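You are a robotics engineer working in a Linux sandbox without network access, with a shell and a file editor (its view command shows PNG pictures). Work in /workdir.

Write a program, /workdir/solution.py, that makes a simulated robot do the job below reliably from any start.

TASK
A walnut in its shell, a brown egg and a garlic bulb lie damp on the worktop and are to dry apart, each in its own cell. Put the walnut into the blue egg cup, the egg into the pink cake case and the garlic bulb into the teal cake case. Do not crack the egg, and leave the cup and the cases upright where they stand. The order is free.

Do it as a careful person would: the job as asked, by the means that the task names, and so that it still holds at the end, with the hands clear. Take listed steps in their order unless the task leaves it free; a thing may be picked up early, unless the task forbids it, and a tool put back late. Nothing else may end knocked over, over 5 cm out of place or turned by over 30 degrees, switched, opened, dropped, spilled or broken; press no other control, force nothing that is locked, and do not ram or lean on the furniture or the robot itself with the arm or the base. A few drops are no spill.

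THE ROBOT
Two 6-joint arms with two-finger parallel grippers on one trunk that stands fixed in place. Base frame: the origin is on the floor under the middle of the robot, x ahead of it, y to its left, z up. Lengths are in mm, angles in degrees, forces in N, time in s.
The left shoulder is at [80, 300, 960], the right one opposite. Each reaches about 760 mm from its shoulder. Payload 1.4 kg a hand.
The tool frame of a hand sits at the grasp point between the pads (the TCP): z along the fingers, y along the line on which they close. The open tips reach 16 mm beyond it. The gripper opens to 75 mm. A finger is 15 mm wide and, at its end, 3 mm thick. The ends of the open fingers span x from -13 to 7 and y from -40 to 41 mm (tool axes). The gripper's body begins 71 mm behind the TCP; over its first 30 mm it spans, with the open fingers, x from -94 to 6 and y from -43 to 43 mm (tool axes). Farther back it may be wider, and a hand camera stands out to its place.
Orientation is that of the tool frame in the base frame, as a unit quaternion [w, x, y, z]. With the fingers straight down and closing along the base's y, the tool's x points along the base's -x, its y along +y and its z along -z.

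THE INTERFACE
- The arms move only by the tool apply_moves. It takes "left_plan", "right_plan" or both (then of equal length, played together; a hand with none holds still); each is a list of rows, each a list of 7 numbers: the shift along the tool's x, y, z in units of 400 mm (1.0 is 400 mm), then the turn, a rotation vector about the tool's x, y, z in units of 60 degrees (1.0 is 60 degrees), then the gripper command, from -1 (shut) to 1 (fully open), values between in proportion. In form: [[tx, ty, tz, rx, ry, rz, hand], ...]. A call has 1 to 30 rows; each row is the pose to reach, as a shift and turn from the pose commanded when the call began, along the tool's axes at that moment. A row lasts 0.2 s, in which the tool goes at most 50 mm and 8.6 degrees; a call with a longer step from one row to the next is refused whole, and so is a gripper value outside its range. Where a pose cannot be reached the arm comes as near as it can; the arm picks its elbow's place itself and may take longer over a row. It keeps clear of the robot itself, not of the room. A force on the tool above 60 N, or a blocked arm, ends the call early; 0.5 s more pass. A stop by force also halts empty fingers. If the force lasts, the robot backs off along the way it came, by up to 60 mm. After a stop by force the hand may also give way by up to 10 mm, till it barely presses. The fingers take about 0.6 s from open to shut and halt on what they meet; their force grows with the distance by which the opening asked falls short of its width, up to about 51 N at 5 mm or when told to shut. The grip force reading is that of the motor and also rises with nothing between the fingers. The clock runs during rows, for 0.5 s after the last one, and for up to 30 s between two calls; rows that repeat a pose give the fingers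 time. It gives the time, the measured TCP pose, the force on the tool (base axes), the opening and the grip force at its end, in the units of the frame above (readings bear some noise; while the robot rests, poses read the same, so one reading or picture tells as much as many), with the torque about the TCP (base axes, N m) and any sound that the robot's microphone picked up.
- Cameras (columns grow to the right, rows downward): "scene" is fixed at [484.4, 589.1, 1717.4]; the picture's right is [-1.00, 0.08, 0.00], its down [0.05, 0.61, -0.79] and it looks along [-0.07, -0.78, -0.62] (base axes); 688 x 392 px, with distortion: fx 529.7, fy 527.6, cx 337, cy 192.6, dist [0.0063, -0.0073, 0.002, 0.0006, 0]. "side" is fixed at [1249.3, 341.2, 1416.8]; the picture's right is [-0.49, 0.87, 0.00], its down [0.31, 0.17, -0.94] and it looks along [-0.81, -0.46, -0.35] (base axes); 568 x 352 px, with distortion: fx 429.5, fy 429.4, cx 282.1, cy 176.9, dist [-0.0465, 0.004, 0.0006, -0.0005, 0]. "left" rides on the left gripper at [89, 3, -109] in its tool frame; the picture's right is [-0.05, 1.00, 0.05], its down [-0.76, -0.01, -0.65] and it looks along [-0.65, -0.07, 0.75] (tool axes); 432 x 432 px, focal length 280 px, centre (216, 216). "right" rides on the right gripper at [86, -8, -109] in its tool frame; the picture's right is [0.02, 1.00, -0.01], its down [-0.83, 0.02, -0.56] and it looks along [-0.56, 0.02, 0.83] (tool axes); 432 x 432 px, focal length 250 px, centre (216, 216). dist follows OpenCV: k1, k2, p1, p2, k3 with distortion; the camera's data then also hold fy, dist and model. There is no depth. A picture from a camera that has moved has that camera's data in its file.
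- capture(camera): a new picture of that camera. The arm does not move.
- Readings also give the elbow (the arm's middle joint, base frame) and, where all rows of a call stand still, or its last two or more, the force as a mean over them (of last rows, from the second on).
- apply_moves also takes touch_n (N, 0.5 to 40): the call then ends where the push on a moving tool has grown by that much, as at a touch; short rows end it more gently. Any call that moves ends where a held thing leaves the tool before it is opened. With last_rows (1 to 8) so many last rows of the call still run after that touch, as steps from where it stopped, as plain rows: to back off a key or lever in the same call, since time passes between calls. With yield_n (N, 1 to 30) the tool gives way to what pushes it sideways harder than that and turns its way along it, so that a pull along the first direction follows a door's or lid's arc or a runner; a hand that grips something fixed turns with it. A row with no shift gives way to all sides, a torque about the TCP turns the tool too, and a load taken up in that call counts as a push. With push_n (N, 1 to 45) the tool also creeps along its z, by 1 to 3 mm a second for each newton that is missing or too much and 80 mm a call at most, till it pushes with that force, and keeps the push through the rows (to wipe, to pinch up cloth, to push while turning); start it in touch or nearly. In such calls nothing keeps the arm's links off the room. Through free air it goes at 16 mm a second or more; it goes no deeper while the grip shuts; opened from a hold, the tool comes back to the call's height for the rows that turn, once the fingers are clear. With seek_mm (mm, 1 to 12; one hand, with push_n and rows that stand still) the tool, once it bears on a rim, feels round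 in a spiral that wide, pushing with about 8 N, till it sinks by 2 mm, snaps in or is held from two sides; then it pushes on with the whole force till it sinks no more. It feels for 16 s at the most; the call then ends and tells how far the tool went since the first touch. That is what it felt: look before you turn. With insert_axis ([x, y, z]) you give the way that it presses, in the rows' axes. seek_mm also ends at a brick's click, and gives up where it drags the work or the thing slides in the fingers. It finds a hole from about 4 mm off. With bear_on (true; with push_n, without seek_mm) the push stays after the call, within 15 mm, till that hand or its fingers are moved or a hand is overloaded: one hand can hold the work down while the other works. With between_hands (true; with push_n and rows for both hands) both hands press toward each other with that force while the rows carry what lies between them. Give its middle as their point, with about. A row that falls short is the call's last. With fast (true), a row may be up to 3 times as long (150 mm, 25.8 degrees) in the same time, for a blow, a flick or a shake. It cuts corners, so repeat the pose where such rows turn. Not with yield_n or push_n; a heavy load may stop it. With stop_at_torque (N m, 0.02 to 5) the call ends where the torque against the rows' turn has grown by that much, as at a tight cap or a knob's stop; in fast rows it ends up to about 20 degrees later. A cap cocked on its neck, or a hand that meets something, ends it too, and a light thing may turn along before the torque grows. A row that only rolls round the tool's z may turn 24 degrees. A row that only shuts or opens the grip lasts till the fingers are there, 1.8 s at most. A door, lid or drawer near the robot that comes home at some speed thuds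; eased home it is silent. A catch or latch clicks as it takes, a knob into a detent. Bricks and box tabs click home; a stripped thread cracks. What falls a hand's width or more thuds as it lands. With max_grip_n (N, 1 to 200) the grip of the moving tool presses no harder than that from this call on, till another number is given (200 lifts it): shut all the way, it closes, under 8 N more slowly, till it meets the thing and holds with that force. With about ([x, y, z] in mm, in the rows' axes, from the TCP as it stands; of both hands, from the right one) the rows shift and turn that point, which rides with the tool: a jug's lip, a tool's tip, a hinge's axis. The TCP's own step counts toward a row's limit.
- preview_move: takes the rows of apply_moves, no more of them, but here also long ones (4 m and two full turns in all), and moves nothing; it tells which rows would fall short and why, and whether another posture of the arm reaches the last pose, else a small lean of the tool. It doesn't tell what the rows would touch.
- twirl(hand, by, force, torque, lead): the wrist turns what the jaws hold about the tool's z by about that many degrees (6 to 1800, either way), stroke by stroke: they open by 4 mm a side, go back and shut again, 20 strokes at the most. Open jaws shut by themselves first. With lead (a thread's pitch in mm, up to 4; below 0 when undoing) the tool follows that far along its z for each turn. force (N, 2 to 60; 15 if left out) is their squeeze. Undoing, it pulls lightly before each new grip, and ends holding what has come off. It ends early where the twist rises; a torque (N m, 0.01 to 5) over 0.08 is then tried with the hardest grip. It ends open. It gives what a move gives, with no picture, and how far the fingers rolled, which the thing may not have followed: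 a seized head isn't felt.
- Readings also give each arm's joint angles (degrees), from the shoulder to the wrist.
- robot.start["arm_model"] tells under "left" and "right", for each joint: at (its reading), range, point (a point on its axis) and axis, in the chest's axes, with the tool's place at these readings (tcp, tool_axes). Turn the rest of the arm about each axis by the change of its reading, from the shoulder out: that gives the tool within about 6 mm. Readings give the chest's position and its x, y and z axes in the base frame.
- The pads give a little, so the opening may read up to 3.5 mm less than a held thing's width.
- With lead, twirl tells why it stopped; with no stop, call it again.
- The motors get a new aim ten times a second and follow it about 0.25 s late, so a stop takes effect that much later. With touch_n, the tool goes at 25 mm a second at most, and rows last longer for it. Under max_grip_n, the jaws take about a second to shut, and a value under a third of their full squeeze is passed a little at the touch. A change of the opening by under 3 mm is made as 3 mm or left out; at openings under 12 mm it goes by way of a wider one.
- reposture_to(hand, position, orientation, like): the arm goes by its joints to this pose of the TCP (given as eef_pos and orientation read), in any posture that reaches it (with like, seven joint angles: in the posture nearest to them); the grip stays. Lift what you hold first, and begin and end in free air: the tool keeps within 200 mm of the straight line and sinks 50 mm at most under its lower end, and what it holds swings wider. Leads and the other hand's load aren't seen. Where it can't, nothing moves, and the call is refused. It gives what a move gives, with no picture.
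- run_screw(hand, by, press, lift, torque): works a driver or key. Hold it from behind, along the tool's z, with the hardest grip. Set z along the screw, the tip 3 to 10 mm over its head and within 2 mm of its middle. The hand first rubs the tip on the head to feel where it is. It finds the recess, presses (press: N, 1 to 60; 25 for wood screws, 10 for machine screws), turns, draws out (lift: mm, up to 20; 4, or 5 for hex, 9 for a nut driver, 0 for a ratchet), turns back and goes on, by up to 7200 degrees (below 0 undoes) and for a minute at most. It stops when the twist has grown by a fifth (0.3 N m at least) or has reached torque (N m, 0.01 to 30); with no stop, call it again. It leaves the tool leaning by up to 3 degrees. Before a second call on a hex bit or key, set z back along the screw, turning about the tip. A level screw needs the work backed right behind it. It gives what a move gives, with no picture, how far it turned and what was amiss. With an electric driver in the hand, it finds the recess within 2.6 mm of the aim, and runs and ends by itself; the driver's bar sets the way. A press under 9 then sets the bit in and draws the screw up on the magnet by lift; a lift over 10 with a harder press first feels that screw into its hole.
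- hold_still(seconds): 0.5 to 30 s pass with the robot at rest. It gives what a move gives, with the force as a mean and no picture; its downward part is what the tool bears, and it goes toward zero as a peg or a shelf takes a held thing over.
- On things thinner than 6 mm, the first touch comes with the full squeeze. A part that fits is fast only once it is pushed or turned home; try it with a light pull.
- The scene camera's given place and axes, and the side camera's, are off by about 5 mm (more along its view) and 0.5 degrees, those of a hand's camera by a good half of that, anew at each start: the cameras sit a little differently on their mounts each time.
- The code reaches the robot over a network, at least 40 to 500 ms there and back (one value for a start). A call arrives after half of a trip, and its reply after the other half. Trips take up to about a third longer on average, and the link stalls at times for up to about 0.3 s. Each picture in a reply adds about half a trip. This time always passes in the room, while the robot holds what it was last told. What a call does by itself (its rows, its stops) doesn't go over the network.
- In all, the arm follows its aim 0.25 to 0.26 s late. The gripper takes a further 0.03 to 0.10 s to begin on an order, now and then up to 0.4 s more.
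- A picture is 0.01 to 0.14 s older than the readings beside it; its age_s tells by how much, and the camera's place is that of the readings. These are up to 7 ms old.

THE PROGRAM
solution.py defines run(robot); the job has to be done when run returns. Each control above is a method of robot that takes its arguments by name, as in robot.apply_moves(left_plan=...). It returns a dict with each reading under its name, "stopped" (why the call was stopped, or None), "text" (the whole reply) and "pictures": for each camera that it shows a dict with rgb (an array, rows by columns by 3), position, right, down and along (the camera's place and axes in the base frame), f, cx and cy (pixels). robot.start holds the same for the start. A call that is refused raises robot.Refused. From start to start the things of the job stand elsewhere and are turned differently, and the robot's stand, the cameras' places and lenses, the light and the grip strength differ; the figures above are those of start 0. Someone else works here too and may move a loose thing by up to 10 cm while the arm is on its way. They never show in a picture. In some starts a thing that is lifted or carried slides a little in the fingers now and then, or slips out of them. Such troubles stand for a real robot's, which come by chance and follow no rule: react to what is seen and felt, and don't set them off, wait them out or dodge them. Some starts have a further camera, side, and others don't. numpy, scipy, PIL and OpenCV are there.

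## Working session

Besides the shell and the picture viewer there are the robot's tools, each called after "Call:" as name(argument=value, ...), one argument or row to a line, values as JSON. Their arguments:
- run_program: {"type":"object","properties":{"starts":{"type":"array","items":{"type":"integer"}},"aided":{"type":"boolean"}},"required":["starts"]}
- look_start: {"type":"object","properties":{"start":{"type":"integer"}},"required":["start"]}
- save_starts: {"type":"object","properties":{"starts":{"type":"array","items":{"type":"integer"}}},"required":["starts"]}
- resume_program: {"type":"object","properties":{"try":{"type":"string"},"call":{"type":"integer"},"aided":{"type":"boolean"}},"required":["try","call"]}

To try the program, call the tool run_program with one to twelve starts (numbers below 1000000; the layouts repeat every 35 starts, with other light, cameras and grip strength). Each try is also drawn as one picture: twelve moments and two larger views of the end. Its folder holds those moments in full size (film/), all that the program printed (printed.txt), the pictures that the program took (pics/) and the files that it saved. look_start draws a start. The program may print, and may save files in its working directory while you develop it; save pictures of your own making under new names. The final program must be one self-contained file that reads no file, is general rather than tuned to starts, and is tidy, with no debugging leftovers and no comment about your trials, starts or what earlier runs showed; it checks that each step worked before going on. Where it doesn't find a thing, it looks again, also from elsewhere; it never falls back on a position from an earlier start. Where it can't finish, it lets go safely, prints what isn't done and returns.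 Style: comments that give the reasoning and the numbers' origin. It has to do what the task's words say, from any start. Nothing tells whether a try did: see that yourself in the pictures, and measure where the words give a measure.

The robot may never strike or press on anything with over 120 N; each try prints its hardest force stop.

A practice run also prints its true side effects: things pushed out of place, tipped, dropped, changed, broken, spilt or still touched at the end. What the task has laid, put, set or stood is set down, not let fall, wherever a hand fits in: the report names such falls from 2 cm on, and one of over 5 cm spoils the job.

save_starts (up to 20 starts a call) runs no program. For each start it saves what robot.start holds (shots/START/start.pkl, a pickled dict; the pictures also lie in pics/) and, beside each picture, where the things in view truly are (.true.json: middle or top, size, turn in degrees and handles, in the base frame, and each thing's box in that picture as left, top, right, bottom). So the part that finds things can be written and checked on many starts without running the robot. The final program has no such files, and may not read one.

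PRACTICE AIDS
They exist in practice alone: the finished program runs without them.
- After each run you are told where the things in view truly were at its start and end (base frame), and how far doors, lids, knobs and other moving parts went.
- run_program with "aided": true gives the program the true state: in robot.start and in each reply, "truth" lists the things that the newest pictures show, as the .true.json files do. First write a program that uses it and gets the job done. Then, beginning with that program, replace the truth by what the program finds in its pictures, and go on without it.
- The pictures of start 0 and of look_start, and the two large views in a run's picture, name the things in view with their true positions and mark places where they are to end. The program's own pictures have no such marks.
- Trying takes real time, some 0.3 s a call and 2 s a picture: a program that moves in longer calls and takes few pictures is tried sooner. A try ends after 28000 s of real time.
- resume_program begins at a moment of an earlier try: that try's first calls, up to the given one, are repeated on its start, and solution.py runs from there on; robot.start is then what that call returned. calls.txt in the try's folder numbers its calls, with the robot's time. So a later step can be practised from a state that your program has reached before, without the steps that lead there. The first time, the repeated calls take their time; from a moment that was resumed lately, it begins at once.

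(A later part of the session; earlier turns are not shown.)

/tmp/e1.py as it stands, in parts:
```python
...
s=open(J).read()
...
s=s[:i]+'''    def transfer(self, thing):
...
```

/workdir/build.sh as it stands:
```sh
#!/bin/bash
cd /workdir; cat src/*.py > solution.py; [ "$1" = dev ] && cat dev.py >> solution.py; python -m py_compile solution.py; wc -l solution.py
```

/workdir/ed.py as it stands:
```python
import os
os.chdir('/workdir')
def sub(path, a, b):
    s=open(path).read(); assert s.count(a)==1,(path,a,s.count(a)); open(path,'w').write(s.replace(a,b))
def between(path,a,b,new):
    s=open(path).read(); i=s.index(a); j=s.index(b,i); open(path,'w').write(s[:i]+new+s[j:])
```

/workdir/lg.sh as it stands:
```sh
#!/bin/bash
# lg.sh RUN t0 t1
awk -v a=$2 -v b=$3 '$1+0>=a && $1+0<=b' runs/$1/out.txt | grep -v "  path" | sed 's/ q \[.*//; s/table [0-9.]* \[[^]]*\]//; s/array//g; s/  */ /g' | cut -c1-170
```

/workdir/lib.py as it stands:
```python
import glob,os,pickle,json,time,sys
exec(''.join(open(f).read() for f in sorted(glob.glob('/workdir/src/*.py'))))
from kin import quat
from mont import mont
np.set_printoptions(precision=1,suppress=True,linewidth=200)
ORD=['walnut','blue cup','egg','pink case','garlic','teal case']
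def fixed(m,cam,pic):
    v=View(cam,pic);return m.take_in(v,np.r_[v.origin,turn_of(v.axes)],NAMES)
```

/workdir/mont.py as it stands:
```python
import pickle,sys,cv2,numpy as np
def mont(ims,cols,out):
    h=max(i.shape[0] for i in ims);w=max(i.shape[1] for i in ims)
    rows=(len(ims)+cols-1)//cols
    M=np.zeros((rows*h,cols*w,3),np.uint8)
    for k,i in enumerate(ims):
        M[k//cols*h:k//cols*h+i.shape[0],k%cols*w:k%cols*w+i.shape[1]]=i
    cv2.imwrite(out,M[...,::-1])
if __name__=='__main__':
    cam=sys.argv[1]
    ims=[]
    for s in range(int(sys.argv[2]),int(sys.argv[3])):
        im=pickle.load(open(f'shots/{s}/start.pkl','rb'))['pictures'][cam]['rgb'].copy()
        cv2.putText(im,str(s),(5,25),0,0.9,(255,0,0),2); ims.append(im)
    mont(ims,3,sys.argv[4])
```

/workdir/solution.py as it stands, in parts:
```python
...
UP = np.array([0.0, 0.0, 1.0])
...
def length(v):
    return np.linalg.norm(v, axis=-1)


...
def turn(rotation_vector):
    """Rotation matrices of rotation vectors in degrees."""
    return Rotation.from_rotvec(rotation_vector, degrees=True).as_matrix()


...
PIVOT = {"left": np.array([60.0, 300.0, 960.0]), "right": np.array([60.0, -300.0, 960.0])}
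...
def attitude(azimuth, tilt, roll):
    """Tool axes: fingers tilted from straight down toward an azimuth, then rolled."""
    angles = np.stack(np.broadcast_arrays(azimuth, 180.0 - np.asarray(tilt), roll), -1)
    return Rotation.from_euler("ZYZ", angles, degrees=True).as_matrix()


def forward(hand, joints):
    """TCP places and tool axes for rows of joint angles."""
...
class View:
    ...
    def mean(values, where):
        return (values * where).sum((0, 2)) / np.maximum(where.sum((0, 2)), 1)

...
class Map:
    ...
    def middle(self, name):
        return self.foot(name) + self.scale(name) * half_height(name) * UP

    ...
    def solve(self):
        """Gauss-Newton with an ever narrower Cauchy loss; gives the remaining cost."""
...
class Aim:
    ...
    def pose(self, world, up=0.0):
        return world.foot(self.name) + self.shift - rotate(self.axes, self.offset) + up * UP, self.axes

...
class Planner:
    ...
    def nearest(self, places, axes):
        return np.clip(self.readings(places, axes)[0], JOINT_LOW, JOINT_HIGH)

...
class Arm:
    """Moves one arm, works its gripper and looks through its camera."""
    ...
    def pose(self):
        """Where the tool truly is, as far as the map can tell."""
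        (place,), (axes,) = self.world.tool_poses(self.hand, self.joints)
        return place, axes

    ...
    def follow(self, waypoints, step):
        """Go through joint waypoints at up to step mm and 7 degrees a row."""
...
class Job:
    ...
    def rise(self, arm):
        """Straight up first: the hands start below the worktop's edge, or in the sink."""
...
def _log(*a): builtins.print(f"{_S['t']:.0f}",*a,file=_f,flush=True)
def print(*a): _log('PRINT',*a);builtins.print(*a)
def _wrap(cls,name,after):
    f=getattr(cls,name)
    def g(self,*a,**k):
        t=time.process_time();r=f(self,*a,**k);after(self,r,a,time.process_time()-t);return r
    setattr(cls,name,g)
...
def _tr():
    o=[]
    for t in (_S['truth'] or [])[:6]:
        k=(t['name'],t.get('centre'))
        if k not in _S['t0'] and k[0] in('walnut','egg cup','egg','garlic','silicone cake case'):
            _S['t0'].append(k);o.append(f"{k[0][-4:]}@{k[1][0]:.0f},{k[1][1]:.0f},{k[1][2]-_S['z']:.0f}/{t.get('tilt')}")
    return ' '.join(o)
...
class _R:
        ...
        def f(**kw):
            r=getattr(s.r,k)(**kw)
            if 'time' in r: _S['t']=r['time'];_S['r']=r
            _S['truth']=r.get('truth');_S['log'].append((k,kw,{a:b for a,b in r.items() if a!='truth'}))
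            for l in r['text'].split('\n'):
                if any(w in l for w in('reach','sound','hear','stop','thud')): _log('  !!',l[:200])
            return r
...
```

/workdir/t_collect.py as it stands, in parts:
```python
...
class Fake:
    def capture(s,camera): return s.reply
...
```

Call:
run_program(
  starts=[31,66,101],
  aided=true,
)

```text
start 31: the program ran to its end; ended at 134 s after 118 calls; force stops 0; side effects: none; picture: runs/015_start31/film.png
truly, at the start (base frame, mm): walnut middle [768.0, -69.0, 932.0], turned 34.0 degrees; egg cup middle [465.0, 86.0, 942.0], turned -171.0 degrees; egg middle [586.0, -250.0, 938.0], turned -122.0 degrees; silicone cake case middle [456.0, -205.0, 933.0], turned -63.0 degrees; garlic middle [485.0, -404.0, 937.0], turned -117.0 degrees; silicone cake case middle [601.0, -443.0, 933.0], turned 140.0 degrees; dishwasher start button middle [312.0, -405.0, 779.0], slid to -0.0 (shut 0.0, open 2.0); dishwasher program dial middle [317.0, -155.0, 785.0], turned to 0.0 degrees (shut 0.0, open 240.0); dishwasher power button middle [331.0, -56.0, 779.0], slid to -0.0 (shut 0.0, open 2.0); checked tea towel middle [382.0, 211.0, 607.0], its own corners [[389.0, 308.0, 361.0], [384.0, 115.0, 354.0], [383.0, 106.0, 537.0], [394.0, 305.0, 536.0]], 4% lying open; right sink cupboard door middle [459.0, 319.0, 509.0], turned to 0.0 degrees (shut 0.0, open 80.0); dishwasher door middle [358.0, -243.0, 475.0], turned to -0.0 degrees (shut 0.0, open 88.0)
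truly, at the end (base frame, mm): walnut middle [463.0, 85.0, 956.0], turned 75.0 degrees; egg cup middle [465.0, 84.0, 942.0], turned -169.0 degrees; egg middle [454.0, -204.0, 949.0], turned -158.0 degrees; silicone cake case middle [454.0, -204.0, 933.0], turned -68.0 degrees; garlic middle [601.0, -443.0, 941.0], turned -117.0 degrees; silicone cake case middle [601.0, -445.0, 933.0], turned 139.0 degrees; dishwasher program dial middle [317.0, -155.0, 785.0], turned to 0.0 degrees (shut 0.0, open 240.0); dishwasher power button middle [331.0, -56.0, 779.0], slid to -0.0 (shut 0.0, open 2.0); checked tea towel middle [382.0, 211.0, 607.0], its own corners [[389.0, 308.0, 361.0], [384.0, 115.0, 354.0], [383.0, 106.0, 537.0], [394.0, 305.0, 536.0]], 4% lying open
truly, parts that move: dishwasher start button slides from 0 (shut) to 2 (open) mm: -0 at the start, -0 to -0 on the way, -0 at the end; dishwasher program dial turns from 0 (shut) to 240 (open) degrees: 0 at the start, 0 to 0 on the way, 0 at the end; dishwasher power button slides from 0 (shut) to 2 (open) mm: -0 at the start, -0 to -0 on the way, -0 at the end; right sink cupboard door turns from 0 (shut) to 80 (open) degrees: 0 at the start, 0 to 0 on the way, 0 at the end; dishwasher door turns from 0 (shut) to 88 (open) degrees: -0 at the start, -0 to -0 on the way, -0 at the end

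start 66: the program ran to its end; ended at 250 s after 215 calls; force stops 0; side effects: none; picture: runs/015_start66/film.png
truly, at the start (base frame, mm): walnut middle [768.0, -69.0, 932.0], turned 34.0 degrees; egg cup middle [465.0, 86.0, 942.0], turned -171.0 degrees; egg middle [586.0, -250.0, 938.0], turned -122.0 degrees; silicone cake case middle [456.0, -205.0, 933.0], turned -63.0 degrees; garlic middle [485.0, -404.0, 937.0], turned -117.0 degrees; silicone cake case middle [601.0, -443.0, 933.0], turned 140.0 degrees; dishwasher start button middle [312.0, -405.0, 779.0], slid to -0.0 (shut 0.0, open 2.0); dishwasher program dial middle [317.0, -155.0, 785.0], turned to 0.0 degrees (shut 0.0, open 240.0); checked tea towel middle [382.0, 211.0, 607.0], its own corners [[389.0, 308.0, 361.0], [384.0, 115.0, 354.0], [383.0, 106.0, 537.0], [394.0, 305.0, 536.0]], 4% lying open; right sink cupboard door middle [459.0, 319.0, 509.0], turned to 0.0 degrees (shut 0.0, open 80.0); dishwasher door middle [358.0, -243.0, 475.0], turned to -0.0 degrees (shut 0.0, open 88.0)
truly, at the end (base frame, mm): walnut middle [465.0, 85.0, 956.0], turned 5.0 degrees; egg cup middle [466.0, 86.0, 942.0], turned -171.0 degrees; egg middle [457.0, -202.0, 945.0], turned -145.0 degrees; silicone cake case middle [459.0, -201.0, 933.0], turned -58.0 degrees; garlic middle [600.0, -444.0, 941.0], turned -119.0 degrees; silicone cake case middle [601.0, -443.0, 933.0], turned 141.0 degrees; dishwasher start button middle [312.0, -405.0, 779.0], slid to -0.0 (shut 0.0, open 2.0); dishwasher program dial middle [317.0, -155.0, 785.0], turned to 0.0 degrees (shut 0.0, open 240.0); dishwasher power button middle [331.0, -56.0, 779.0], slid to -0.0 (shut 0.0, open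 2.0); checked tea towel middle [382.0, 211.0, 607.0], its own corners [[389.0, 308.0, 361.0], [384.0, 115.0, 354.0], [383.0, 106.0, 537.0], [394.0, 305.0, 536.0]], 4% lying open
truly, parts that move: dishwasher start button slides from 0 (shut) to 2 (open) mm: -0 at the start, -0 to -0 on the way, -0 at the end; dishwasher program dial turns from 0 (shut) to 240 (open) degrees: 0 at the start, 0 to 0 on the way, 0 at the end; right sink cupboard door turns from 0 (shut) to 80 (open) degrees: 0 at the start, 0 to 0 on the way, 0 at the end; dishwasher door turns from 0 (shut) to 88 (open) degrees: -0 at the start, -0 to -0 on the way, -0 at the end; dishwasher power button slides from 0 (shut) to 2 (open) mm: -0 at the start, -0 to -0 on the way, -0 at the end
Setback: the fingers shut to 0 mm on the walnut, not to 30.
Setback: the right arm stopped: stopped in row 1 (right hand): the held thing left the tool; the commanded pose is now the measured one.

start 101: the program ran to its end; ended at 235 s after 235 calls; force stops 0; side effects: none; picture: runs/015_start101/film.png
truly, at the start (base frame, mm): walnut middle [768.0, -69.0, 932.0], turned 34.0 degrees; egg cup middle [465.0, 86.0, 942.0], turned -171.0 degrees; egg middle [586.0, -250.0, 938.0], turned -122.0 degrees; silicone cake case middle [456.0, -205.0, 933.0], turned -63.0 degrees; garlic middle [485.0, -404.0, 937.0], turned -117.0 degrees; silicone cake case middle [601.0, -443.0, 933.0], turned 140.0 degrees; dishwasher start button middle [312.0, -405.0, 779.0], slid to -0.0 (shut 0.0, open 2.0); dishwasher program dial middle [317.0, -155.0, 785.0], turned to 0.0 degrees (shut 0.0, open 240.0); checked tea towel middle [382.0, 211.0, 607.0], its own corners [[389.0, 308.0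, 361.0], [384.0, 115.0, 354.0], [383.0, 106.0, 537.0], [394.0, 305.0, 536.0]], 4% lying open; right sink cupboard door middle [459.0, 319.0, 509.0], turned to 0.0 degrees (shut 0.0, open 80.0); dishwasher door middle [358.0, -243.0, 475.0], turned to -0.0 degrees (shut 0.0, open 88.0)
truly, at the end (base frame, mm): walnut middle [467.0, 90.0, 955.0], turned -83.0 degrees; egg cup middle [467.0, 91.0, 942.0], turned -169.0 degrees; egg middle [456.0, -205.0, 949.0], turned -153.0 degrees; silicone cake case middle [456.0, -205.0, 933.0], turned -63.0 degrees; garlic middle [598.0, -443.0, 939.0], turned -118.0 degrees; silicone cake case middle [599.0, -444.0, 933.0], turned 141.0 degrees; dishwasher start button middle [312.0, -405.0, 779.0], slid to -0.0 (shut 0.0, open 2.0); dishwasher program dial middle [317.0, -155.0, 785.0], turned to 0.0 degrees (shut 0.0, open 240.0); dishwasher power button middle [331.0, -56.0, 779.0], slid to -0.0 (shut 0.0, open 2.0); checked tea towel middle [382.0, 211.0, 607.0], its own corners [[389.0, 308.0, 361.0], [384.0, 115.0, 354.0], [383.0, 106.0, 537.0], [394.0, 305.0, 536.0]], 4% lying open
truly, parts that move: dishwasher start button slides from 0 (shut) to 2 (open) mm: -0 at the start, -0 to -0 on the way, -0 at the end; dishwasher program dial turns from 0 (shut) to 240 (open) degrees: 0 at the start, 0 to 0 on the way, 0 at the end; right sink cupboard door turns from 0 (shut) to 80 (open) degrees: 0 at the start, 0 to 0 on the way, 0 at the end; dishwasher door turns from 0 (shut) to 88 (open) degrees: -0 at the start, -0 to -0 on the way, -0 at the end; dishwasher power button slides from 0 (shut) to 2 (open) mm: -0 at the start, -0 to -0 on the way, -0 at the end
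Setback: the right arm stopped: stopped in row 1 (right hand): the held thing left the tool; the commanded pose is now the measured one.
Setback: the garlic did not get down into the teal case.
```

```bash
cd /workdir && F='PLAN (grasp|rest)|fingers|PRINT|lnut@|load'; ./lg.sh 015_start31 17 42 | grep -E "$F" | sed 's/np.float64//'; echo; ./lg.sh 015_start66 0 300 | grep -B7 -A2 PRINT | grep -E "$F|settle"| sed 's/np.float64//'; echo; ./lg.sh 015_start101 0 300 | grep -B11 -A2 PRINT | grep -vE "PLAN look|VIEW|!!"| sed 's/np.float64//'
```

```text
19 PLAN grasp walnut right r 739 [ 6.6 65.3 -45.3 6.8 0. 10.2 10.3] slope 40 w 29.5 strain [-0.] gaps [ 0. 46.4]
22 VIEW 7 right w..... {'walnut': ([664.1, -90.1])} lnut@669,-79,14/0
22 PLAN grasp walnut right r 640 [ 7.6 46.2 0.1 -1. 0. 8. 11. ] slope 0 w 29.2 strain [0.] gaps [ 3.1 43.3]
25 PLAN grasp walnut right r 640 [ 3. 46.7 -0.5 -0.9 0. 8. 11. ] slope 0 w 29.5 strain [0.] gaps [ 3.2 44.7]
38 fingers (0,) 28.2 17.1 tcp [656.9 -82.6 18.3] 
41 settle err [-3. -0.8 -1.2] Fz -2.6 lnut@663,-81,23/1
41 load [-3.6 -0. 7. ] 28.2

24 settle err [-0.1 -0.1 -0.9] Fz 1.0 
27 settle err [ 0.8 3.5 10.9] Fz 2.3 
28 fingers ((34.69382019366236),) 34.8 0.0 tcp [754.1 -66.4 28.5] lnut@779,-75,15/33
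31 settle err [2.2 0.2 6.2] Fz 1.1 
33 fingers (0,) 0.0 7.1 tcp [751.9 -72. 20.1] lnut@789,-72,15/33
33 PRINT Setback: the fingers shut to 0 mm on the walnut, not to 30.
34 fingers (12.0,) 11.8 0.0 tcp [753.1 -72.9 21.1] 
39 settle err [ 2.2 0.7 -2. ] Fz -1.1 
139 settle err [-1.3 1.8 0.4] Fz -0.7 
142 settle err [0.5 0.8 7.9] Fz 1.7 lnut@791,-75,16/38
143 fingers ((35.17472998844599),) 36.3 0.0 tcp [775.6 -67.7 29.2] lnut@803,-92,14/110
145 settle err [1.3 0.2 5.5] Fz 3.6 lnut@803,-90,13/104
148 PRINT Setback: the right arm stopped: stopped in row 1 (right hand): the held thing left the tool; the commanded pose is now the measured one.
149 fingers (12.0,) 11.8 0.0 tcp [780.5 -70.2 27.7] lnut@811,-102,13/117
153 settle err [ 5. 0.1 -4.4] Fz 0.0 

18 PLAN grasp walnut right r 733 [ 9.8 63.9 -40.8 6.3 0. 9. 10.7] slope 36 w 29.9 strain [0.] gaps [ 0.1 50.9]
20 settle err [-2.8 -0.3 3.1] Fz 0.7 
22 settle err [-1.7 -0. 1.6] Fz -1.5 
24 settle err [-1.4 1.1 3.2] Fz 0.7 
27 settle err [1.2 1.1 6.4] Fz 0.3 
28 fingers ((34.90149342097135),) 34.9 0.1 tcp [751. -78.2 29.2] lnut@777,-74,15/31
29 settle err [ 2.8 -0.8 2.2] Fz 1.8 lnut@778,-74,16/37
31 fingers (0,) 26.8 9.8 tcp [754. -81.1 25.2] 
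37 PRINT Setback: the right arm stopped: stopped in row 1 (right hand): the held thing left the tool; the commanded pose is now the measured one.
37 fingers (0,) 0.0 0.1 tcp [745.5 -81.5 28.4] lnut@778,-64,14/0
38 fingers (12.0,) 12.0 0.1 tcp [745.3 -81.2 28.4] 
--
71 travel err [-72. 26.4 -26.2] rlic@529,-415,30/0
71 load [-2.5 -0. 4.6] 40.8
71 PLAN release teal case right r 554 [ 2.9 31.5 -0.1 44.6 0.1] slope 0 w 47.8 strain [0.] gaps [29.9 2.5]
71 carry [10 17 27 36 40 42 43 43 43 43 43 39 36] 0.1s
72 travel err [-0.9 2.3 1.5] rlic@600,-439,59/1
72 load [-2.5 -0. 4.6] 40.8
72 PLAN release teal case right r 553 [ 4.1 31.4 0. 44.8 0.1] slope 0 w 47.8 strain [0.] gaps [30.1 2.5]
74 settle err [ 0.7 -0.2 -0.4] Fz 4.0 rlic@600,-442,51/1
81 settle err [ -1.2 -0.7 -10. ] Fz 3.4 rlic@598,-443,33/3 case@601,-444,16/4
81 PRINT Setback: the garlic did not get down into the teal case.
82 fingers (0,) 40.8 14.0 tcp [ 587.8 -444.9 37.4] rlic@598,-443,34/3
82 PLAN rest pink case right r 472 [ 3.9 31.6 1.3 -77.7 17.5 0. ] slope 1 w 47.8 strain [0.] gaps [ 6.3 45. ]
```

```bash
cd /workdir && cat > x_far.py <<'EOF'

_k=[0]
def _shot(s,r,a,t):
    if s.pose()[0][2]-s.world.table<42 and 'walnut' in s.world.stays:
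        rep=s.robot.capture(camera=s.hand);im=rep['pictures'][s.hand]['rgb'][90:290,116:316].copy();im=cv2.resize(im,None,fx=1.6,fy=1.6,interpolation=cv2.INTER_CUBIC);_k[0]+=1
        p,A=s.pose();x=(s.world.middle('walnut')-p)@A
        cv2.putText(im,f"{_k[0]} w{s.width:.0f} {x.round()}",(4,16),0,.5,(255,0,0),2);cv2.imwrite(f'x{_k[0]:03d}.png',im[...,::-1]);_log('X',_k[0],x,s.width,_tr())
_wrap(Arm,'play',_shot)
def _end(*a): raise KeyError
Job.set_down=Job.put=Job.recover=_end
EOF
./build.sh dev; cat x_far.py >> solution.py
```

```text
1411 solution.py
```

Call:
run_program(
  starts=[66,101],
  aided=true,
)

```text
start 66: the program ran to its end; ended at 42 s after 40 calls; force stops 0; side effects: walnut is still touched; picture: runs/016_start66/film.png
truly, at the start (base frame, mm): walnut middle [768.0, -69.0, 932.0], turned 34.0 degrees; egg cup middle [465.0, 86.0, 942.0], turned -171.0 degrees; egg middle [586.0, -250.0, 938.0], turned -122.0 degrees; silicone cake case middle [456.0, -205.0, 933.0], turned -63.0 degrees; garlic middle [485.0, -404.0, 937.0], turned -117.0 degrees; silicone cake case middle [601.0, -443.0, 933.0], turned 140.0 degrees; dishwasher start button middle [312.0, -405.0, 779.0], slid to -0.0 (shut 0.0, open 2.0); dishwasher program dial middle [317.0, -155.0, 785.0], turned to 0.0 degrees (shut 0.0, open 240.0); checked tea towel middle [382.0, 211.0, 607.0], its own corners [[389.0, 308.0, 361.0], [384.0, 115.0, 354.0], [383.0, 106.0, 537.0], [394.0, 305.0, 536.0]], 4% lying open; right sink cupboard door middle [459.0, 319.0, 509.0], turned to 0.0 degrees (shut 0.0, open 80.0); dishwasher door middle [358.0, -243.0, 475.0], turned to -0.0 degrees (shut 0.0, open 88.0)
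truly, at the end (base frame, mm): walnut middle [702.0, -120.0, 944.0], turned 20.0 degrees; egg cup middle [465.0, 86.0, 942.0], turned -171.0 degrees; egg middle [586.0, -250.0, 938.0], turned -122.0 degrees; silicone cake case middle [456.0, -205.0, 933.0], turned -63.0 degrees; garlic middle [485.0, -404.0, 937.0], turned -117.0 degrees; silicone cake case middle [601.0, -443.0, 933.0], turned 140.0 degrees; green tea jar middle [843.0, -448.0, 975.0], turned -106.0 degrees; kitchen roll middle [978.0, -363.0, 1030.0], turned -61.0 degrees; plug middle [964.0, 214.0, 934.0], turned -83.0 degrees; checked tea towel middle [382.0, 211.0, 607.0], its own corners [[389.0, 308.0, 361.0], [384.0, 115.0, 354.0], [383.0, 106.0, 537.0], [394.0, 305.0, 536.0]], 4% lying open
truly, parts that move: dishwasher start button slides from 0 (shut) to 2 (open) mm: -0 at the start, -0 to -0 on the way, -0 at the end; dishwasher program dial turns from 0 (shut) to 240 (open) degrees: 0 at the start, 0 to 0 on the way, 0 at the end; right sink cupboard door turns from 0 (shut) to 80 (open) degrees: 0 at the start, 0 to 0 on the way, 0 at the end; dishwasher door turns from 0 (shut) to 88 (open) degrees: -0 at the start, -0 to -0 on the way, -0 at the end
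f.fill_cells) for _ in range(3)):
               ~~~~~~~~~~~~^^^^^^^^^^^^^^^^^
  File "solution.py", line 1287, in attempt
    step(*arguments)
    ~~~~^^^^^^^^^^^^
  File "solution.py", line 1305, in fill_cells
    if not self.attempt(self.transfer, thing):
           ~~~~~~~~~~~~^^^^^^^^^^^^^^^^^^^^^^
  File "solution.py", line 1287, in attempt
    step(*arguments)
    ~~~~^^^^^^^^^^^^
  File "solution.py", line 1247, in transfer
    self.put(arm, cell)
    ~~~~~~~~^^^^^^^^^^^
  File "solution.py", line 1420, in _end
    def _end(*a): raise KeyError
                  ^^^^^^^^^^^^^^
KeyError

start 101: the program ran to its end; ended at 39 s after 46 calls; force stops 0; side effects: walnut is still touched; picture: runs/016_start101/film.png
truly, at the start (base frame, mm): walnut middle [768.0, -69.0, 932.0], turned 34.0 degrees; egg cup middle [465.0, 86.0, 942.0], turned -171.0 degrees; egg middle [586.0, -250.0, 938.0], turned -122.0 degrees; silicone cake case middle [456.0, -205.0, 933.0], turned -63.0 degrees; garlic middle [485.0, -404.0, 937.0], turned -117.0 degrees; silicone cake case middle [601.0, -443.0, 933.0], turned 140.0 degrees; dishwasher start button middle [312.0, -405.0, 779.0], slid to -0.0 (shut 0.0, open 2.0); dishwasher program dial middle [317.0, -155.0, 785.0], turned to 0.0 degrees (shut 0.0, open 240.0); checked tea towel middle [382.0, 211.0, 607.0], its own corners [[389.0, 308.0, 361.0], [384.0, 115.0, 354.0], [383.0, 106.0, 537.0], [394.0, 305.0, 536.0]], 4% lying open; right sink cupboard door middle [459.0, 319.0, 509.0], turned to 0.0 degrees (shut 0.0, open 80.0); dishwasher door middle [358.0, -243.0, 475.0], turned to -0.0 degrees (shut 0.0, open 88.0)
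truly, at the end (base frame, mm): walnut middle [764.0, -74.0, 939.0], turned 38.0 degrees; egg cup middle [465.0, 86.0, 942.0], turned -171.0 degrees; egg middle [586.0, -250.0, 938.0], turned -122.0 degrees; silicone cake case middle [456.0, -205.0, 933.0], turned -63.0 degrees; garlic middle [485.0, -404.0, 937.0], turned -117.0 degrees; silicone cake case middle [601.0, -443.0, 933.0], turned 140.0 degrees; plug middle [964.0, 214.0, 934.0], turned -83.0 degrees; kitchen roll middle [978.0, -363.0, 1030.0], turned -61.0 degrees; green tea jar middle [843.0, -448.0, 975.0], turned -106.0 degrees; checked tea towel middle [382.0, 211.0, 607.0], its own corners [[389.0, 308.0, 361.0], [384.0, 115.0, 354.0], [383.0, 106.0, 537.0], [394.0, 305.0, 536.0]], 4% lying open
truly, parts that move: dishwasher start button slides from 0 (shut) to 2 (open) mm: -0 at the start, -0 to -0 on the way, -0 at the end; dishwasher program dial turns from 0 (shut) to 240 (open) degrees: 0 at the start, 0 to 0 on the way, 0 at the end; right sink cupboard door turns from 0 (shut) to 80 (open) degrees: 0 at the start, 0 to 0 on the way, 0 at the end; dishwasher door turns from 0 (shut) to 88 (open) degrees: -0 at the start, -0 to -0 on the way, -0 at the end
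elf.fill_cells) for _ in range(3)):
               ~~~~~~~~~~~~^^^^^^^^^^^^^^^^^
  File "solution.py", line 1287, in attempt
    step(*arguments)
    ~~~~^^^^^^^^^^^^
  File "solution.py", line 1305, in fill_cells
    if not self.attempt(self.transfer, thing):
           ~~~~~~~~~~~~^^^^^^^^^^^^^^^^^^^^^^
  File "solution.py", line 1287, in attempt
    step(*arguments)
    ~~~~^^^^^^^^^^^^
  File "solution.py", line 1250, in transfer
    self.set_down(arm)
    ~~~~~~~~~~~~~^^^^^
  File "solution.py", line 1420, in _end
    def _end(*a): raise KeyError
                  ^^^^^^^^^^^^^^
KeyError
```

```bash
cd /workdir && grep -E " X |load|PLAN grasp|fingers" runs/016_start101/out.txt | cut -c1-130; python - <<'EOF'
import cv2,glob
from mont import mont
mont([cv2.imread(f)[...,::-1] for f in sorted(glob.glob('runs/016_start101/x*.png'))][-12:],4,'v/a.png')
EOF
```

```text
16 PLAN grasp walnut right r 734 [  6.   64.9 -43.    7.5   0.    8.8  10.9] slope 38 w 29.4 strain [0.] gaps [ 0.4 51.1] q [ 19.3
19 PLAN grasp walnut right r 733 [  7.3  63.8 -40.7   6.1   0.    9.   10.8] slope 36 w 29.8 strain [-0.] gaps [ 0.  52.5] q [ 18.
24 X 1 [17.9  0.4 22.7] 51.0 
25 X 2 [20.6  3.3 21.2] 51.0 
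26 X 3 [17.3  1.3 19.9] 51.0 
27 X 4 [12.7  1.9 13.2] 51.0 
28 X 5 [11.9  2.7 11.6] 51.0 
29 X 6 [11.9  3.6  9.8] 51.0 
30 X 7 [9.6 1.4 7.6] 34.9 lnut@769,-69,14/0
30   fingers (np.float64(34.810498584359266),) 34.9 0.0 tcp [750.9 -76.4  25.1] 
31 X 8 [7.6 1.9 7.6] 34.9 
32 X 9 [8.1 1.1 8.9] 34.9 
34 X 10 [4.9 1.6 8.4] 27.8 lnut@771,-70,14/0
34   fingers (0,) 27.8 13.9 tcp [750.3 -80.2  22.4] 
39   load [ 1.1  0.  13.6] 27.8
```

View /workdir/v/a.png

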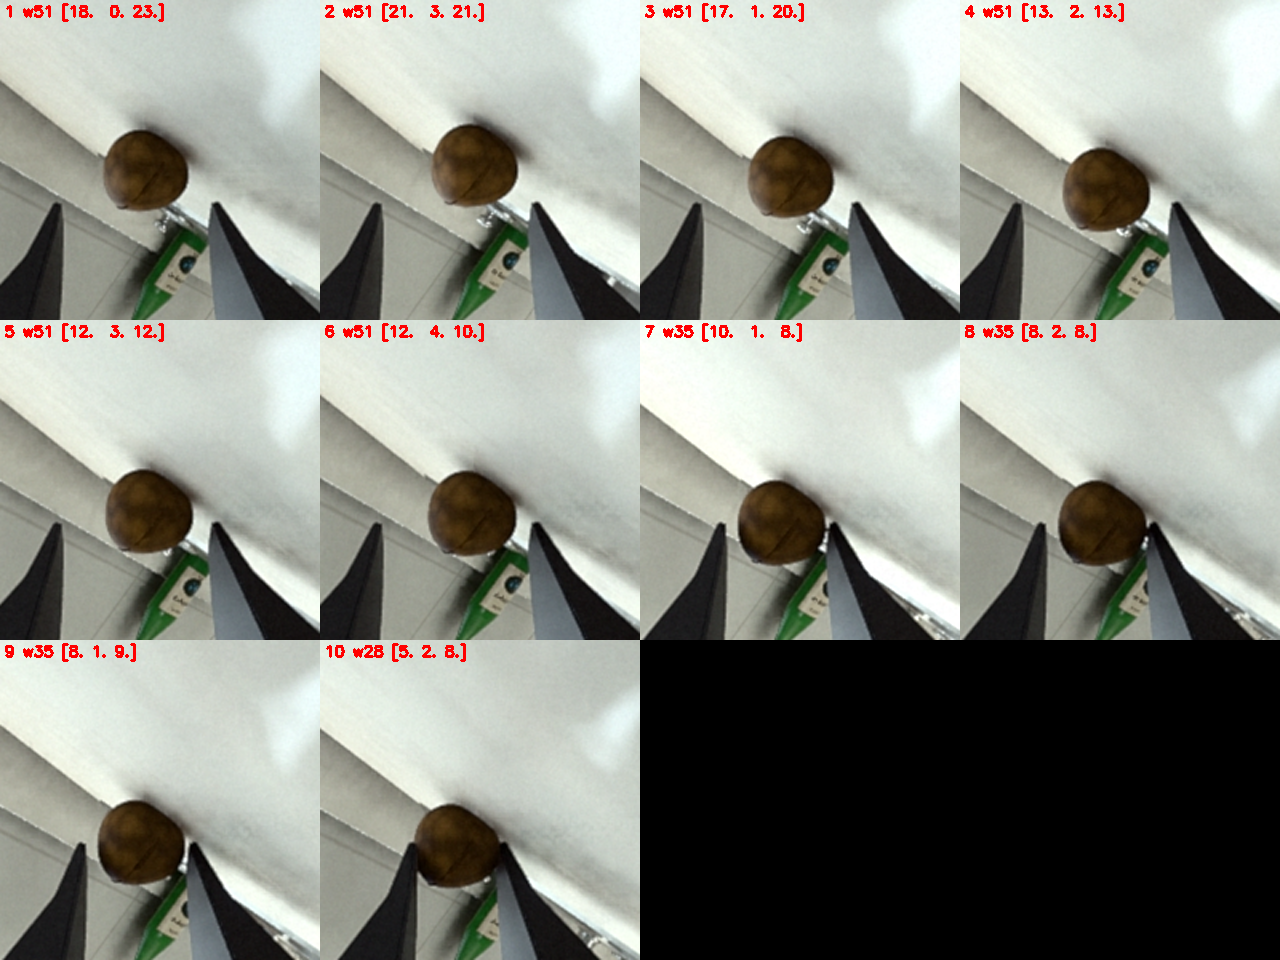

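```bash
cd /workdir && cat t_set.py; python t_set.py 015_start101 72 82 | cut -c1-200
```

```text
from lib import *
def seq(run,hand='right'):
    start,log=pickle.load(open(f'runs/{run}/log.pkl','rb'))
    class F: pass
    r=F();r.start=start;a=Job(r).arms[HANDS.index(hand)];cmd=a.joints.copy();out=[]
    for k,kw,rep in log:
        if k!='apply_moves' or hand+'_plan' not in kw: continue
        (p,),(A,)=forward(hand,cmd);rows=np.array(kw[hand+'_plan']);row=rows[-1]
        new=inverse(hand,p+A@row[:3]*400,A@turn(row[3:6]*60))[0][0];q0=a.joints.copy();a.note(rep)
        out.append((rep,len(rows),cmd,new,q0,a.joints.copy()));cmd=a.joints.copy() if rep['stopped'] else new
    return out
if __name__=='__main__':
    np.set_printoptions(precision=2);h=sys.argv[4] if len(sys.argv)>4 else 'right'
    for rep,n,c0,c1,q0,q1 in seq(sys.argv[1],h):
        t=rep['time']
        if float(sys.argv[2])<=t<=float(sys.argv[3]):
            print(f'{t:.1f}',n,'c',c1[1:4],'q-c',(q1-c1)[1:4],'zc',round(forward(h,c1)[0][0,2],1),'z',round(forward(h,q1)[0][0,2],1),'F',rep[h+'_ft_force'],'reach' in rep['text'] and 'REACH' or '')
72.5 5 c [47.71 39.31 58.32] q-c [-0.25  0.36  0.08] zc 987.7 z 987.7 F [-11.1, 4.1, -4.9] 
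73.7 1 c [48.24 39.31 58.32] q-c [-0.54 -0.13  0.09] zc 982.8 z 988.5 F [7.0, -1.8, 2.7] 
74.5 1 c [48.76 39.31 58.32] q-c [-0.28 -0.15  0.33] zc 977.9 z 980.8 F [9.0, -1.4, 4.0] 
75.3 1 c [49.24 39.31 58.32] q-c [-0.48  1.28 -0.54] zc 973.4 z 971.2 F [3.8, -0.5, 1.9] 
76.1 1 c [49.03 39.31 58.32] q-c [-0.38  1.45 -0.61] zc 975.4 z 971.3 F [-5.6, 2.1, -3.4] 
76.9 1 c [48.82 39.31 58.32] q-c [-0.11  0.04  0.28] zc 977.3 z 977.6 F [-6.4, 1.8, -3.5] 
77.7 1 c [49.07 39.31 58.32] q-c [-0.17 -0.42  0.49] zc 975.0 z 978.3 F [2.9, -0.3, 0.6] 
78.5 1 c [49.37 39.31 58.32] q-c [-0.46  0.85 -0.33] zc 972.2 z 972.0 F [1.7, -0.6, 1.4] 
79.2 1 c [49.22 39.31 58.32] q-c [-0.18  0.63 -0.11] zc 973.6 z 971.8 F [-5.3, 0.9, -2.6] 
80.0 1 c [49.05 39.31 58.32] q-c [-0.01  0.11  0.01] zc 975.2 z 974.6 F [3.9, -1.6, 2.1] 
80.8 1 c [47.21 42.97 55.8 ] q-c [ 1.3  -0.41  0.77] zc 974.9 z 963.9 F [14.3, -3.5, 3.4] 
81.6 1 c [47.21 42.97 55.8 ] q-c [ 1.24 -0.28  0.67] zc 974.9 z 963.8 F [7.9, -2.3, 1.6] 
```

```bash
cd /workdir && cat > x_set.py <<'EOF'

def settle2(self, pose, tolerance, gain=0.7, ff=0.0):
    end = self.plan.nearest(*pose)[0]
    for count in range(10):
        read, told, goal = forward(self.hand, [self.joints, self.command, end])[0]
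        allowed = tolerance + 0.25 * count
        chosen = np.eye(6)[[0, 1, 3]]
        levers = forward(self.hand, self.joints + chosen)[0] - read
        angles = np.linalg.solve(levers.T, goal - read)
        step = angles * (np.abs(angles) * length(levers) > allowed / 2) @ chosen
        askew = end - self.joints - step
        if max(abs(askew[1:4].sum()), *np.abs(askew[4:])) > 3:
            step = end - self.joints
            if ff:
                c = self.command + gain*step; t = self.joints + gain*step
                c2 = t.copy(); c2[1] += np.tanh(gain*step[1:3] / 0.1) @ [0.68, 0.25] - 0.16
                if np.abs(step[1:3]).min()>1.5: c[1:3]=c2[1:3]
                self.follow([c],14); continue
        elif length(goal - read) < allowed:
            break
        self.follow([self.command + gain * step], 14)
    return length(self.pose()[0] - pose[0])
def _run(robot):
    j=Job(robot);a=j.arms[1];j.rise(a);rs=np.random.default_rng(1);Z=[]
    op=Arm.play
    def play(s,*x,**k): op(s,*x,**k);Z.append(s.pose()[0][2])
    Arm.play=play;res={}
    for i in range(14):
        r=rs.uniform(400,740);tilt=np.interp(r,[560,640,700,745],[32,46,60,70]);az=rs.uniform(0,25)
        A=attitude(az,tilt,0.);p=PIVOT['right']+turn(az*UP)@[r-8,0,75]
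        for nm,f in(('old',Arm.settle),('new',settle2),('ff',lambda *x:settle2(*x,ff=1))):
            q=p+turn(az*UP)@[-60,rs.uniform(-60,60),0]
            for w in(q,p+12*UP):
                e=a.plan.nearest(w,A);e[:,1]+=np.tanh((e-a.joints)[:,1:3]/.1)@[.68,.25]-.16;a.follow(e,22)
            Z.clear();f(a,(p+7*UP,A),3.5);f(a,(p,A),1.5);g=forward('right',a.plan.nearest(p,A))[0][0]
            res.setdefault(nm,[]).append((len(Z),length(a.pose()[0]-g),min(Z+[1e4])-g[2]))
    for nm,v in res.items(): v=np.array(v);print(nm,'calls',v[:,0].mean().round(1),'err',v[:,1].mean().round(1),v[:,1].max().round(1),'dips',np.sort(v[:,2])[:6])
EOF
./build.sh dev; cat x_set.py >> solution.py
```

```text
1411 solution.py
```

Call:
run_program(
  starts=[101,66],
  aided=true,
)

```text
start 101: the program ran to its end; ended at 1 s after 1 calls; force stops 0; side effects: none; picture: runs/017_start101/film.png
truly, at the start (base frame, mm): walnut middle [768.0, -69.0, 932.0], turned 34.0 degrees; egg cup middle [465.0, 86.0, 942.0], turned -171.0 degrees; egg middle [586.0, -250.0, 938.0], turned -122.0 degrees; silicone cake case middle [456.0, -205.0, 933.0], turned -63.0 degrees; garlic middle [485.0, -404.0, 937.0], turned -117.0 degrees; silicone cake case middle [601.0, -443.0, 933.0], turned 140.0 degrees; dishwasher start button middle [312.0, -405.0, 779.0], slid to -0.0 (shut 0.0, open 2.0); dishwasher program dial middle [317.0, -155.0, 785.0], turned to 0.0 degrees (shut 0.0, open 240.0); checked tea towel middle [382.0, 211.0, 607.0], its own corners [[389.0, 308.0, 361.0], [384.0, 115.0, 354.0], [383.0, 106.0, 537.0], [394.0, 305.0, 536.0]], 4% lying open; right sink cupboard door middle [459.0, 319.0, 509.0], turned to 0.0 degrees (shut 0.0, open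 80.0); dishwasher door middle [358.0, -243.0, 475.0], turned to -0.0 degrees (shut 0.0, open 88.0)
truly, at the end (base frame, mm): walnut middle [768.0, -69.0, 932.0], turned 34.0 degrees; egg cup middle [465.0, 86.0, 942.0], turned -171.0 degrees; egg middle [586.0, -250.0, 938.0], turned -122.0 degrees; silicone cake case middle [456.0, -205.0, 933.0], turned -63.0 degrees; garlic middle [485.0, -404.0, 937.0], turned -117.0 degrees; silicone cake case middle [601.0, -443.0, 933.0], turned 140.0 degrees; dishwasher start button middle [312.0, -405.0, 779.0], slid to -0.0 (shut 0.0, open 2.0); dishwasher program dial middle [317.0, -155.0, 785.0], turned to 0.0 degrees (shut 0.0, open 240.0); checked tea towel middle [382.0, 211.0, 607.0], its own corners [[389.0, 308.0, 361.0], [384.0, 115.0, 354.0], [383.0, 106.0, 537.0], [394.0, 305.0, 536.0]], 4% lying open; dishwasher power button middle [331.0, -56.0, 779.0], slid to -0.0 (shut 0.0, open 2.0); right sink cupboard door middle [459.0, 319.0, 509.0], turned to 0.0 degrees (shut 0.0, open 80.0)
truly, parts that move: dishwasher start button slides from 0 (shut) to 2 (open) mm: -0 at the start, -0 to -0 on the way, -0 at the end; dishwasher program dial turns from 0 (shut) to 240 (open) degrees: 0 at the start, 0 to 0 on the way, 0 at the end; right sink cupboard door turns from 0 (shut) to 80 (open) degrees: 0 at the start, 0 to 0 on the way, 0 at the end; dishwasher door turns from 0 (shut) to 88 (open) degrees: -0 at the start, -0 to -0 on the way, -0 at the end; dishwasher power button slides from 0 (shut) to 2 (open) mm: -0 at the start, -0 to -0 on the way, -0 at the end
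places
                                   ~~~~~~~~~~~~~~~~~^^^^^^^^^^^^
  File "solution.py", line 461, in astray
    return np.maximum((places[:, :2] @ ways - (self.fit["stay"][:, :2] @ ways).max(0)).max(1) - 30, 0)
                                              ~~~~~~~~~~~~~~~~~~~~~~~~~~~~~~~~~~~~^^^
    return umr_maximum(a, axis, None, out, keepdims, initial, where)
ValueError: zero-size array to reduction operation maximum which has no identity

start 66: the program ran to its end; ended at 2 s after 1 calls; force stops 0; side effects: none; picture: runs/017_start66/film.png
truly, at the start (base frame, mm): walnut middle [768.0, -69.0, 932.0], turned 34.0 degrees; egg cup middle [465.0, 86.0, 942.0], turned -171.0 degrees; egg middle [586.0, -250.0, 938.0], turned -122.0 degrees; silicone cake case middle [456.0, -205.0, 933.0], turned -63.0 degrees; garlic middle [485.0, -404.0, 937.0], turned -117.0 degrees; silicone cake case middle [601.0, -443.0, 933.0], turned 140.0 degrees; dishwasher start button middle [312.0, -405.0, 779.0], slid to -0.0 (shut 0.0, open 2.0); dishwasher program dial middle [317.0, -155.0, 785.0], turned to 0.0 degrees (shut 0.0, open 240.0); checked tea towel middle [382.0, 211.0, 607.0], its own corners [[389.0, 308.0, 361.0], [384.0, 115.0, 354.0], [383.0, 106.0, 537.0], [394.0, 305.0, 536.0]], 4% lying open; right sink cupboard door middle [459.0, 319.0, 509.0], turned to 0.0 degrees (shut 0.0, open 80.0); dishwasher door middle [358.0, -243.0, 475.0], turned to -0.0 degrees (shut 0.0, open 88.0)
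truly, at the end (base frame, mm): walnut middle [768.0, -69.0, 932.0], turned 34.0 degrees; egg cup middle [465.0, 86.0, 942.0], turned -171.0 degrees; egg middle [586.0, -250.0, 938.0], turned -122.0 degrees; silicone cake case middle [456.0, -205.0, 933.0], turned -63.0 degrees; garlic middle [485.0, -404.0, 937.0], turned -117.0 degrees; silicone cake case middle [601.0, -443.0, 933.0], turned 140.0 degrees; dishwasher start button middle [312.0, -405.0, 779.0], slid to -0.0 (shut 0.0, open 2.0); dishwasher program dial middle [317.0, -155.0, 785.0], turned to 0.0 degrees (shut 0.0, open 240.0); checked tea towel middle [382.0, 211.0, 607.0], its own corners [[389.0, 308.0, 361.0], [384.0, 115.0, 354.0], [383.0, 106.0, 537.0], [394.0, 305.0, 536.0]], 4% lying open; dishwasher power button middle [331.0, -56.0, 779.0], slid to -0.0 (shut 0.0, open 2.0); right sink cupboard door middle [459.0, 319.0, 509.0], turned to 0.0 degrees (shut 0.0, open 80.0)
truly, parts that move: dishwasher start button slides from 0 (shut) to 2 (open) mm: -0 at the start, -0 to -0 on the way, -0 at the end; dishwasher program dial turns from 0 (shut) to 240 (open) degrees: 0 at the start, 0 to 0 on the way, 0 at the end; right sink cupboard door turns from 0 (shut) to 80 (open) degrees: 0 at the start, 0 to 0 on the way, 0 at the end; dishwasher door turns from 0 (shut) to 88 (open) degrees: -0 at the start, -0 to -0 on the way, -0 at the end; dishwasher power button slides from 0 (shut) to 2 (open) mm: -0 at the start, -0 to -0 on the way, -0 at the end
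places
                                   ~~~~~~~~~~~~~~~~~^^^^^^^^^^^^
  File "solution.py", line 461, in astray
    return np.maximum((places[:, :2] @ ways - (self.fit["stay"][:, :2] @ ways).max(0)).max(1) - 30, 0)
                                              ~~~~~~~~~~~~~~~~~~~~~~~~~~~~~~~~~~~~^^^
    return umr_maximum(a, axis, None, out, keepdims, initial, where)
ValueError: zero-size array to reduction operation maximum which has no identity
```

```bash
cd /workdir && python - <<'EOF'
from ed import *
sub('src/40_map.py','''        return np.maximum((places[:, :2] @ ways - (self.fit["stay"][:, :2] @ ways).max(0)).max(1) - 30, 0)
''','''        bounds = (self.fit["stay"][:, :2] @ ways).max(0, initial=-1e4) + 30
        return np.maximum((places[:, :2] @ ways - bounds).max(1), 0)
''')
sub('x_set.py','[r-8,0,75]','[r-8,0,100]')
sub('dev.py','[-600:]','[-300:]')
EOF
./build.sh dev; cat x_set.py >> solution.py
```

```text
1412 solution.py
```

Call:
run_program(
  starts=[101,66],
  aided=true,
)

```text
start 101: the program ran to its end; ended at 312 s after 326 calls; force stops 0; side effects: none; picture: runs/018_start101/film.png
truly, at the start (base frame, mm): walnut middle [768.0, -69.0, 932.0], turned 34.0 degrees; egg cup middle [465.0, 86.0, 942.0], turned -171.0 degrees; egg middle [586.0, -250.0, 938.0], turned -122.0 degrees; silicone cake case middle [456.0, -205.0, 933.0], turned -63.0 degrees; garlic middle [485.0, -404.0, 937.0], turned -117.0 degrees; silicone cake case middle [601.0, -443.0, 933.0], turned 140.0 degrees; dishwasher start button middle [312.0, -405.0, 779.0], slid to -0.0 (shut 0.0, open 2.0); dishwasher program dial middle [317.0, -155.0, 785.0], turned to 0.0 degrees (shut 0.0, open 240.0); checked tea towel middle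 [382.0, 211.0, 607.0], its own corners [[389.0, 308.0, 361.0], [384.0, 115.0, 354.0], [383.0, 106.0, 537.0], [394.0, 305.0, 536.0]], 4% lying open; right sink cupboard door middle [459.0, 319.0, 509.0], turned to 0.0 degrees (shut 0.0, open 80.0); dishwasher door middle [358.0, -243.0, 475.0], turned to -0.0 degrees (shut 0.0, open 88.0)
truly, at the end (base frame, mm): walnut middle [768.0, -69.0, 932.0], turned 34.0 degrees; egg cup middle [465.0, 86.0, 942.0], turned -171.0 degrees; egg middle [586.0, -250.0, 938.0], turned -122.0 degrees; silicone cake case middle [456.0, -205.0, 933.0], turned -63.0 degrees; garlic middle [485.0, -404.0, 937.0], turned -117.0 degrees; silicone cake case middle [601.0, -443.0, 933.0], turned 140.0 degrees; checked tea towel middle [382.0, 211.0, 607.0], its own corners [[389.0, 308.0, 361.0], [384.0, 115.0, 354.0], [383.0, 106.0, 537.0], [394.0, 305.0, 536.0]], 4% lying open; dishwasher program dial middle [317.0, -155.0, 785.0], turned to 0.0 degrees (shut 0.0, open 240.0); green tea jar middle [843.0, -448.0, 975.0], turned -106.0 degrees; right sink cupboard door middle [459.0, 319.0, 509.0], turned to 0.0 degrees (shut 0.0, open 80.0); cocoa nibs jar middle [867.0, -548.0, 988.0], turned -104.0 degrees; kitchen roll middle [978.0, -363.0, 1030.0], turned -61.0 degrees
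truly, parts that move: dishwasher start button slides from 0 (shut) to 2 (open) mm: -0 at the start, -0 to -0 on the way, -0 at the end; dishwasher program dial turns from 0 (shut) to 240 (open) degrees: 0 at the start, 0 to 0 on the way, 0 at the end; right sink cupboard door turns from 0 (shut) to 80 (open) degrees: 0 at the start, 0 to 0 on the way, 0 at the end; dishwasher door turns from 0 (shut) to 88 (open) degrees: -0 at the start, -0 to -0 on the way, -0 at the end
old calls 6.6 err 1.7 6.0 dips [-13.1 -11.6 -11.3 -10.8 -10.2 -10.1]
new calls 4.8 err 1.6 3.0 dips [-17.9 -11.9 -10.9 -10.2  -7.5  -4.2]
ff calls 5.8 err 1.5 2.7 dips [-16.2 -13.1 -12.9 -11.4 -10.4  -7.2]

start 66: the program ran to its end; ended at 346 s after 314 calls; force stops 0; side effects: none; picture: runs/018_start66/film.png
truly, at the start (base frame, mm): walnut middle [768.0, -69.0, 932.0], turned 34.0 degrees; egg cup middle [465.0, 86.0, 942.0], turned -171.0 degrees; egg middle [586.0, -250.0, 938.0], turned -122.0 degrees; silicone cake case middle [456.0, -205.0, 933.0], turned -63.0 degrees; garlic middle [485.0, -404.0, 937.0], turned -117.0 degrees; silicone cake case middle [601.0, -443.0, 933.0], turned 140.0 degrees; dishwasher start button middle [312.0, -405.0, 779.0], slid to -0.0 (shut 0.0, open 2.0); dishwasher program dial middle [317.0, -155.0, 785.0], turned to 0.0 degrees (shut 0.0, open 240.0); checked tea towel middle [382.0, 211.0, 607.0], its own corners [[389.0, 308.0, 361.0], [384.0, 115.0, 354.0], [383.0, 106.0, 537.0], [394.0, 305.0, 536.0]], 4% lying open; right sink cupboard door middle [459.0, 319.0, 509.0], turned to 0.0 degrees (shut 0.0, open 80.0); dishwasher door middle [358.0, -243.0, 475.0], turned to -0.0 degrees (shut 0.0, open 88.0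)
truly, at the end (base frame, mm): walnut middle [768.0, -69.0, 932.0], turned 34.0 degrees; egg cup middle [465.0, 86.0, 942.0], turned -171.0 degrees; egg middle [586.0, -250.0, 938.0], turned -122.0 degrees; silicone cake case middle [456.0, -205.0, 933.0], turned -63.0 degrees; garlic middle [485.0, -404.0, 937.0], turned -117.0 degrees; silicone cake case middle [601.0, -443.0, 933.0], turned 140.0 degrees; checked tea towel middle [382.0, 211.0, 607.0], its own corners [[389.0, 308.0, 361.0], [384.0, 115.0, 354.0], [383.0, 106.0, 537.0], [394.0, 305.0, 536.0]], 4% lying open; green tea jar middle [843.0, -448.0, 975.0], turned -106.0 degrees; right sink cupboard door middle [459.0, 319.0, 509.0], turned to 0.0 degrees (shut 0.0, open 80.0); cocoa nibs jar middle [867.0, -548.0, 988.0], turned -104.0 degrees; kitchen roll middle [978.0, -363.0, 1030.0], turned -61.0 degrees
truly, parts that move: dishwasher start button slides from 0 (shut) to 2 (open) mm: -0 at the start, -0 to -0 on the way, -0 at the end; dishwasher program dial turns from 0 (shut) to 240 (open) degrees: 0 at the start, 0 to 0 on the way, 0 at the end; right sink cupboard door turns from 0 (shut) to 80 (open) degrees: 0 at the start, 0 to 0 on the way, 0 at the end; dishwasher door turns from 0 (shut) to 88 (open) degrees: -0 at the start, -0 to -0 on the way, -0 at the end
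old calls 6.5 err 2.9 9.7 dips [-14.3 -13.  -11.9 -11.2 -10.6 -10.5]
new calls 4.2 err 1.5 2.2 dips [-12.9  -7.3  -7.1  -4.6  -4.4  -2.1]
ff calls 5.6 err 1.4 2.8 dips [-14.3 -12.3  -7.7  -7.2  -6.4  -4.4]
```

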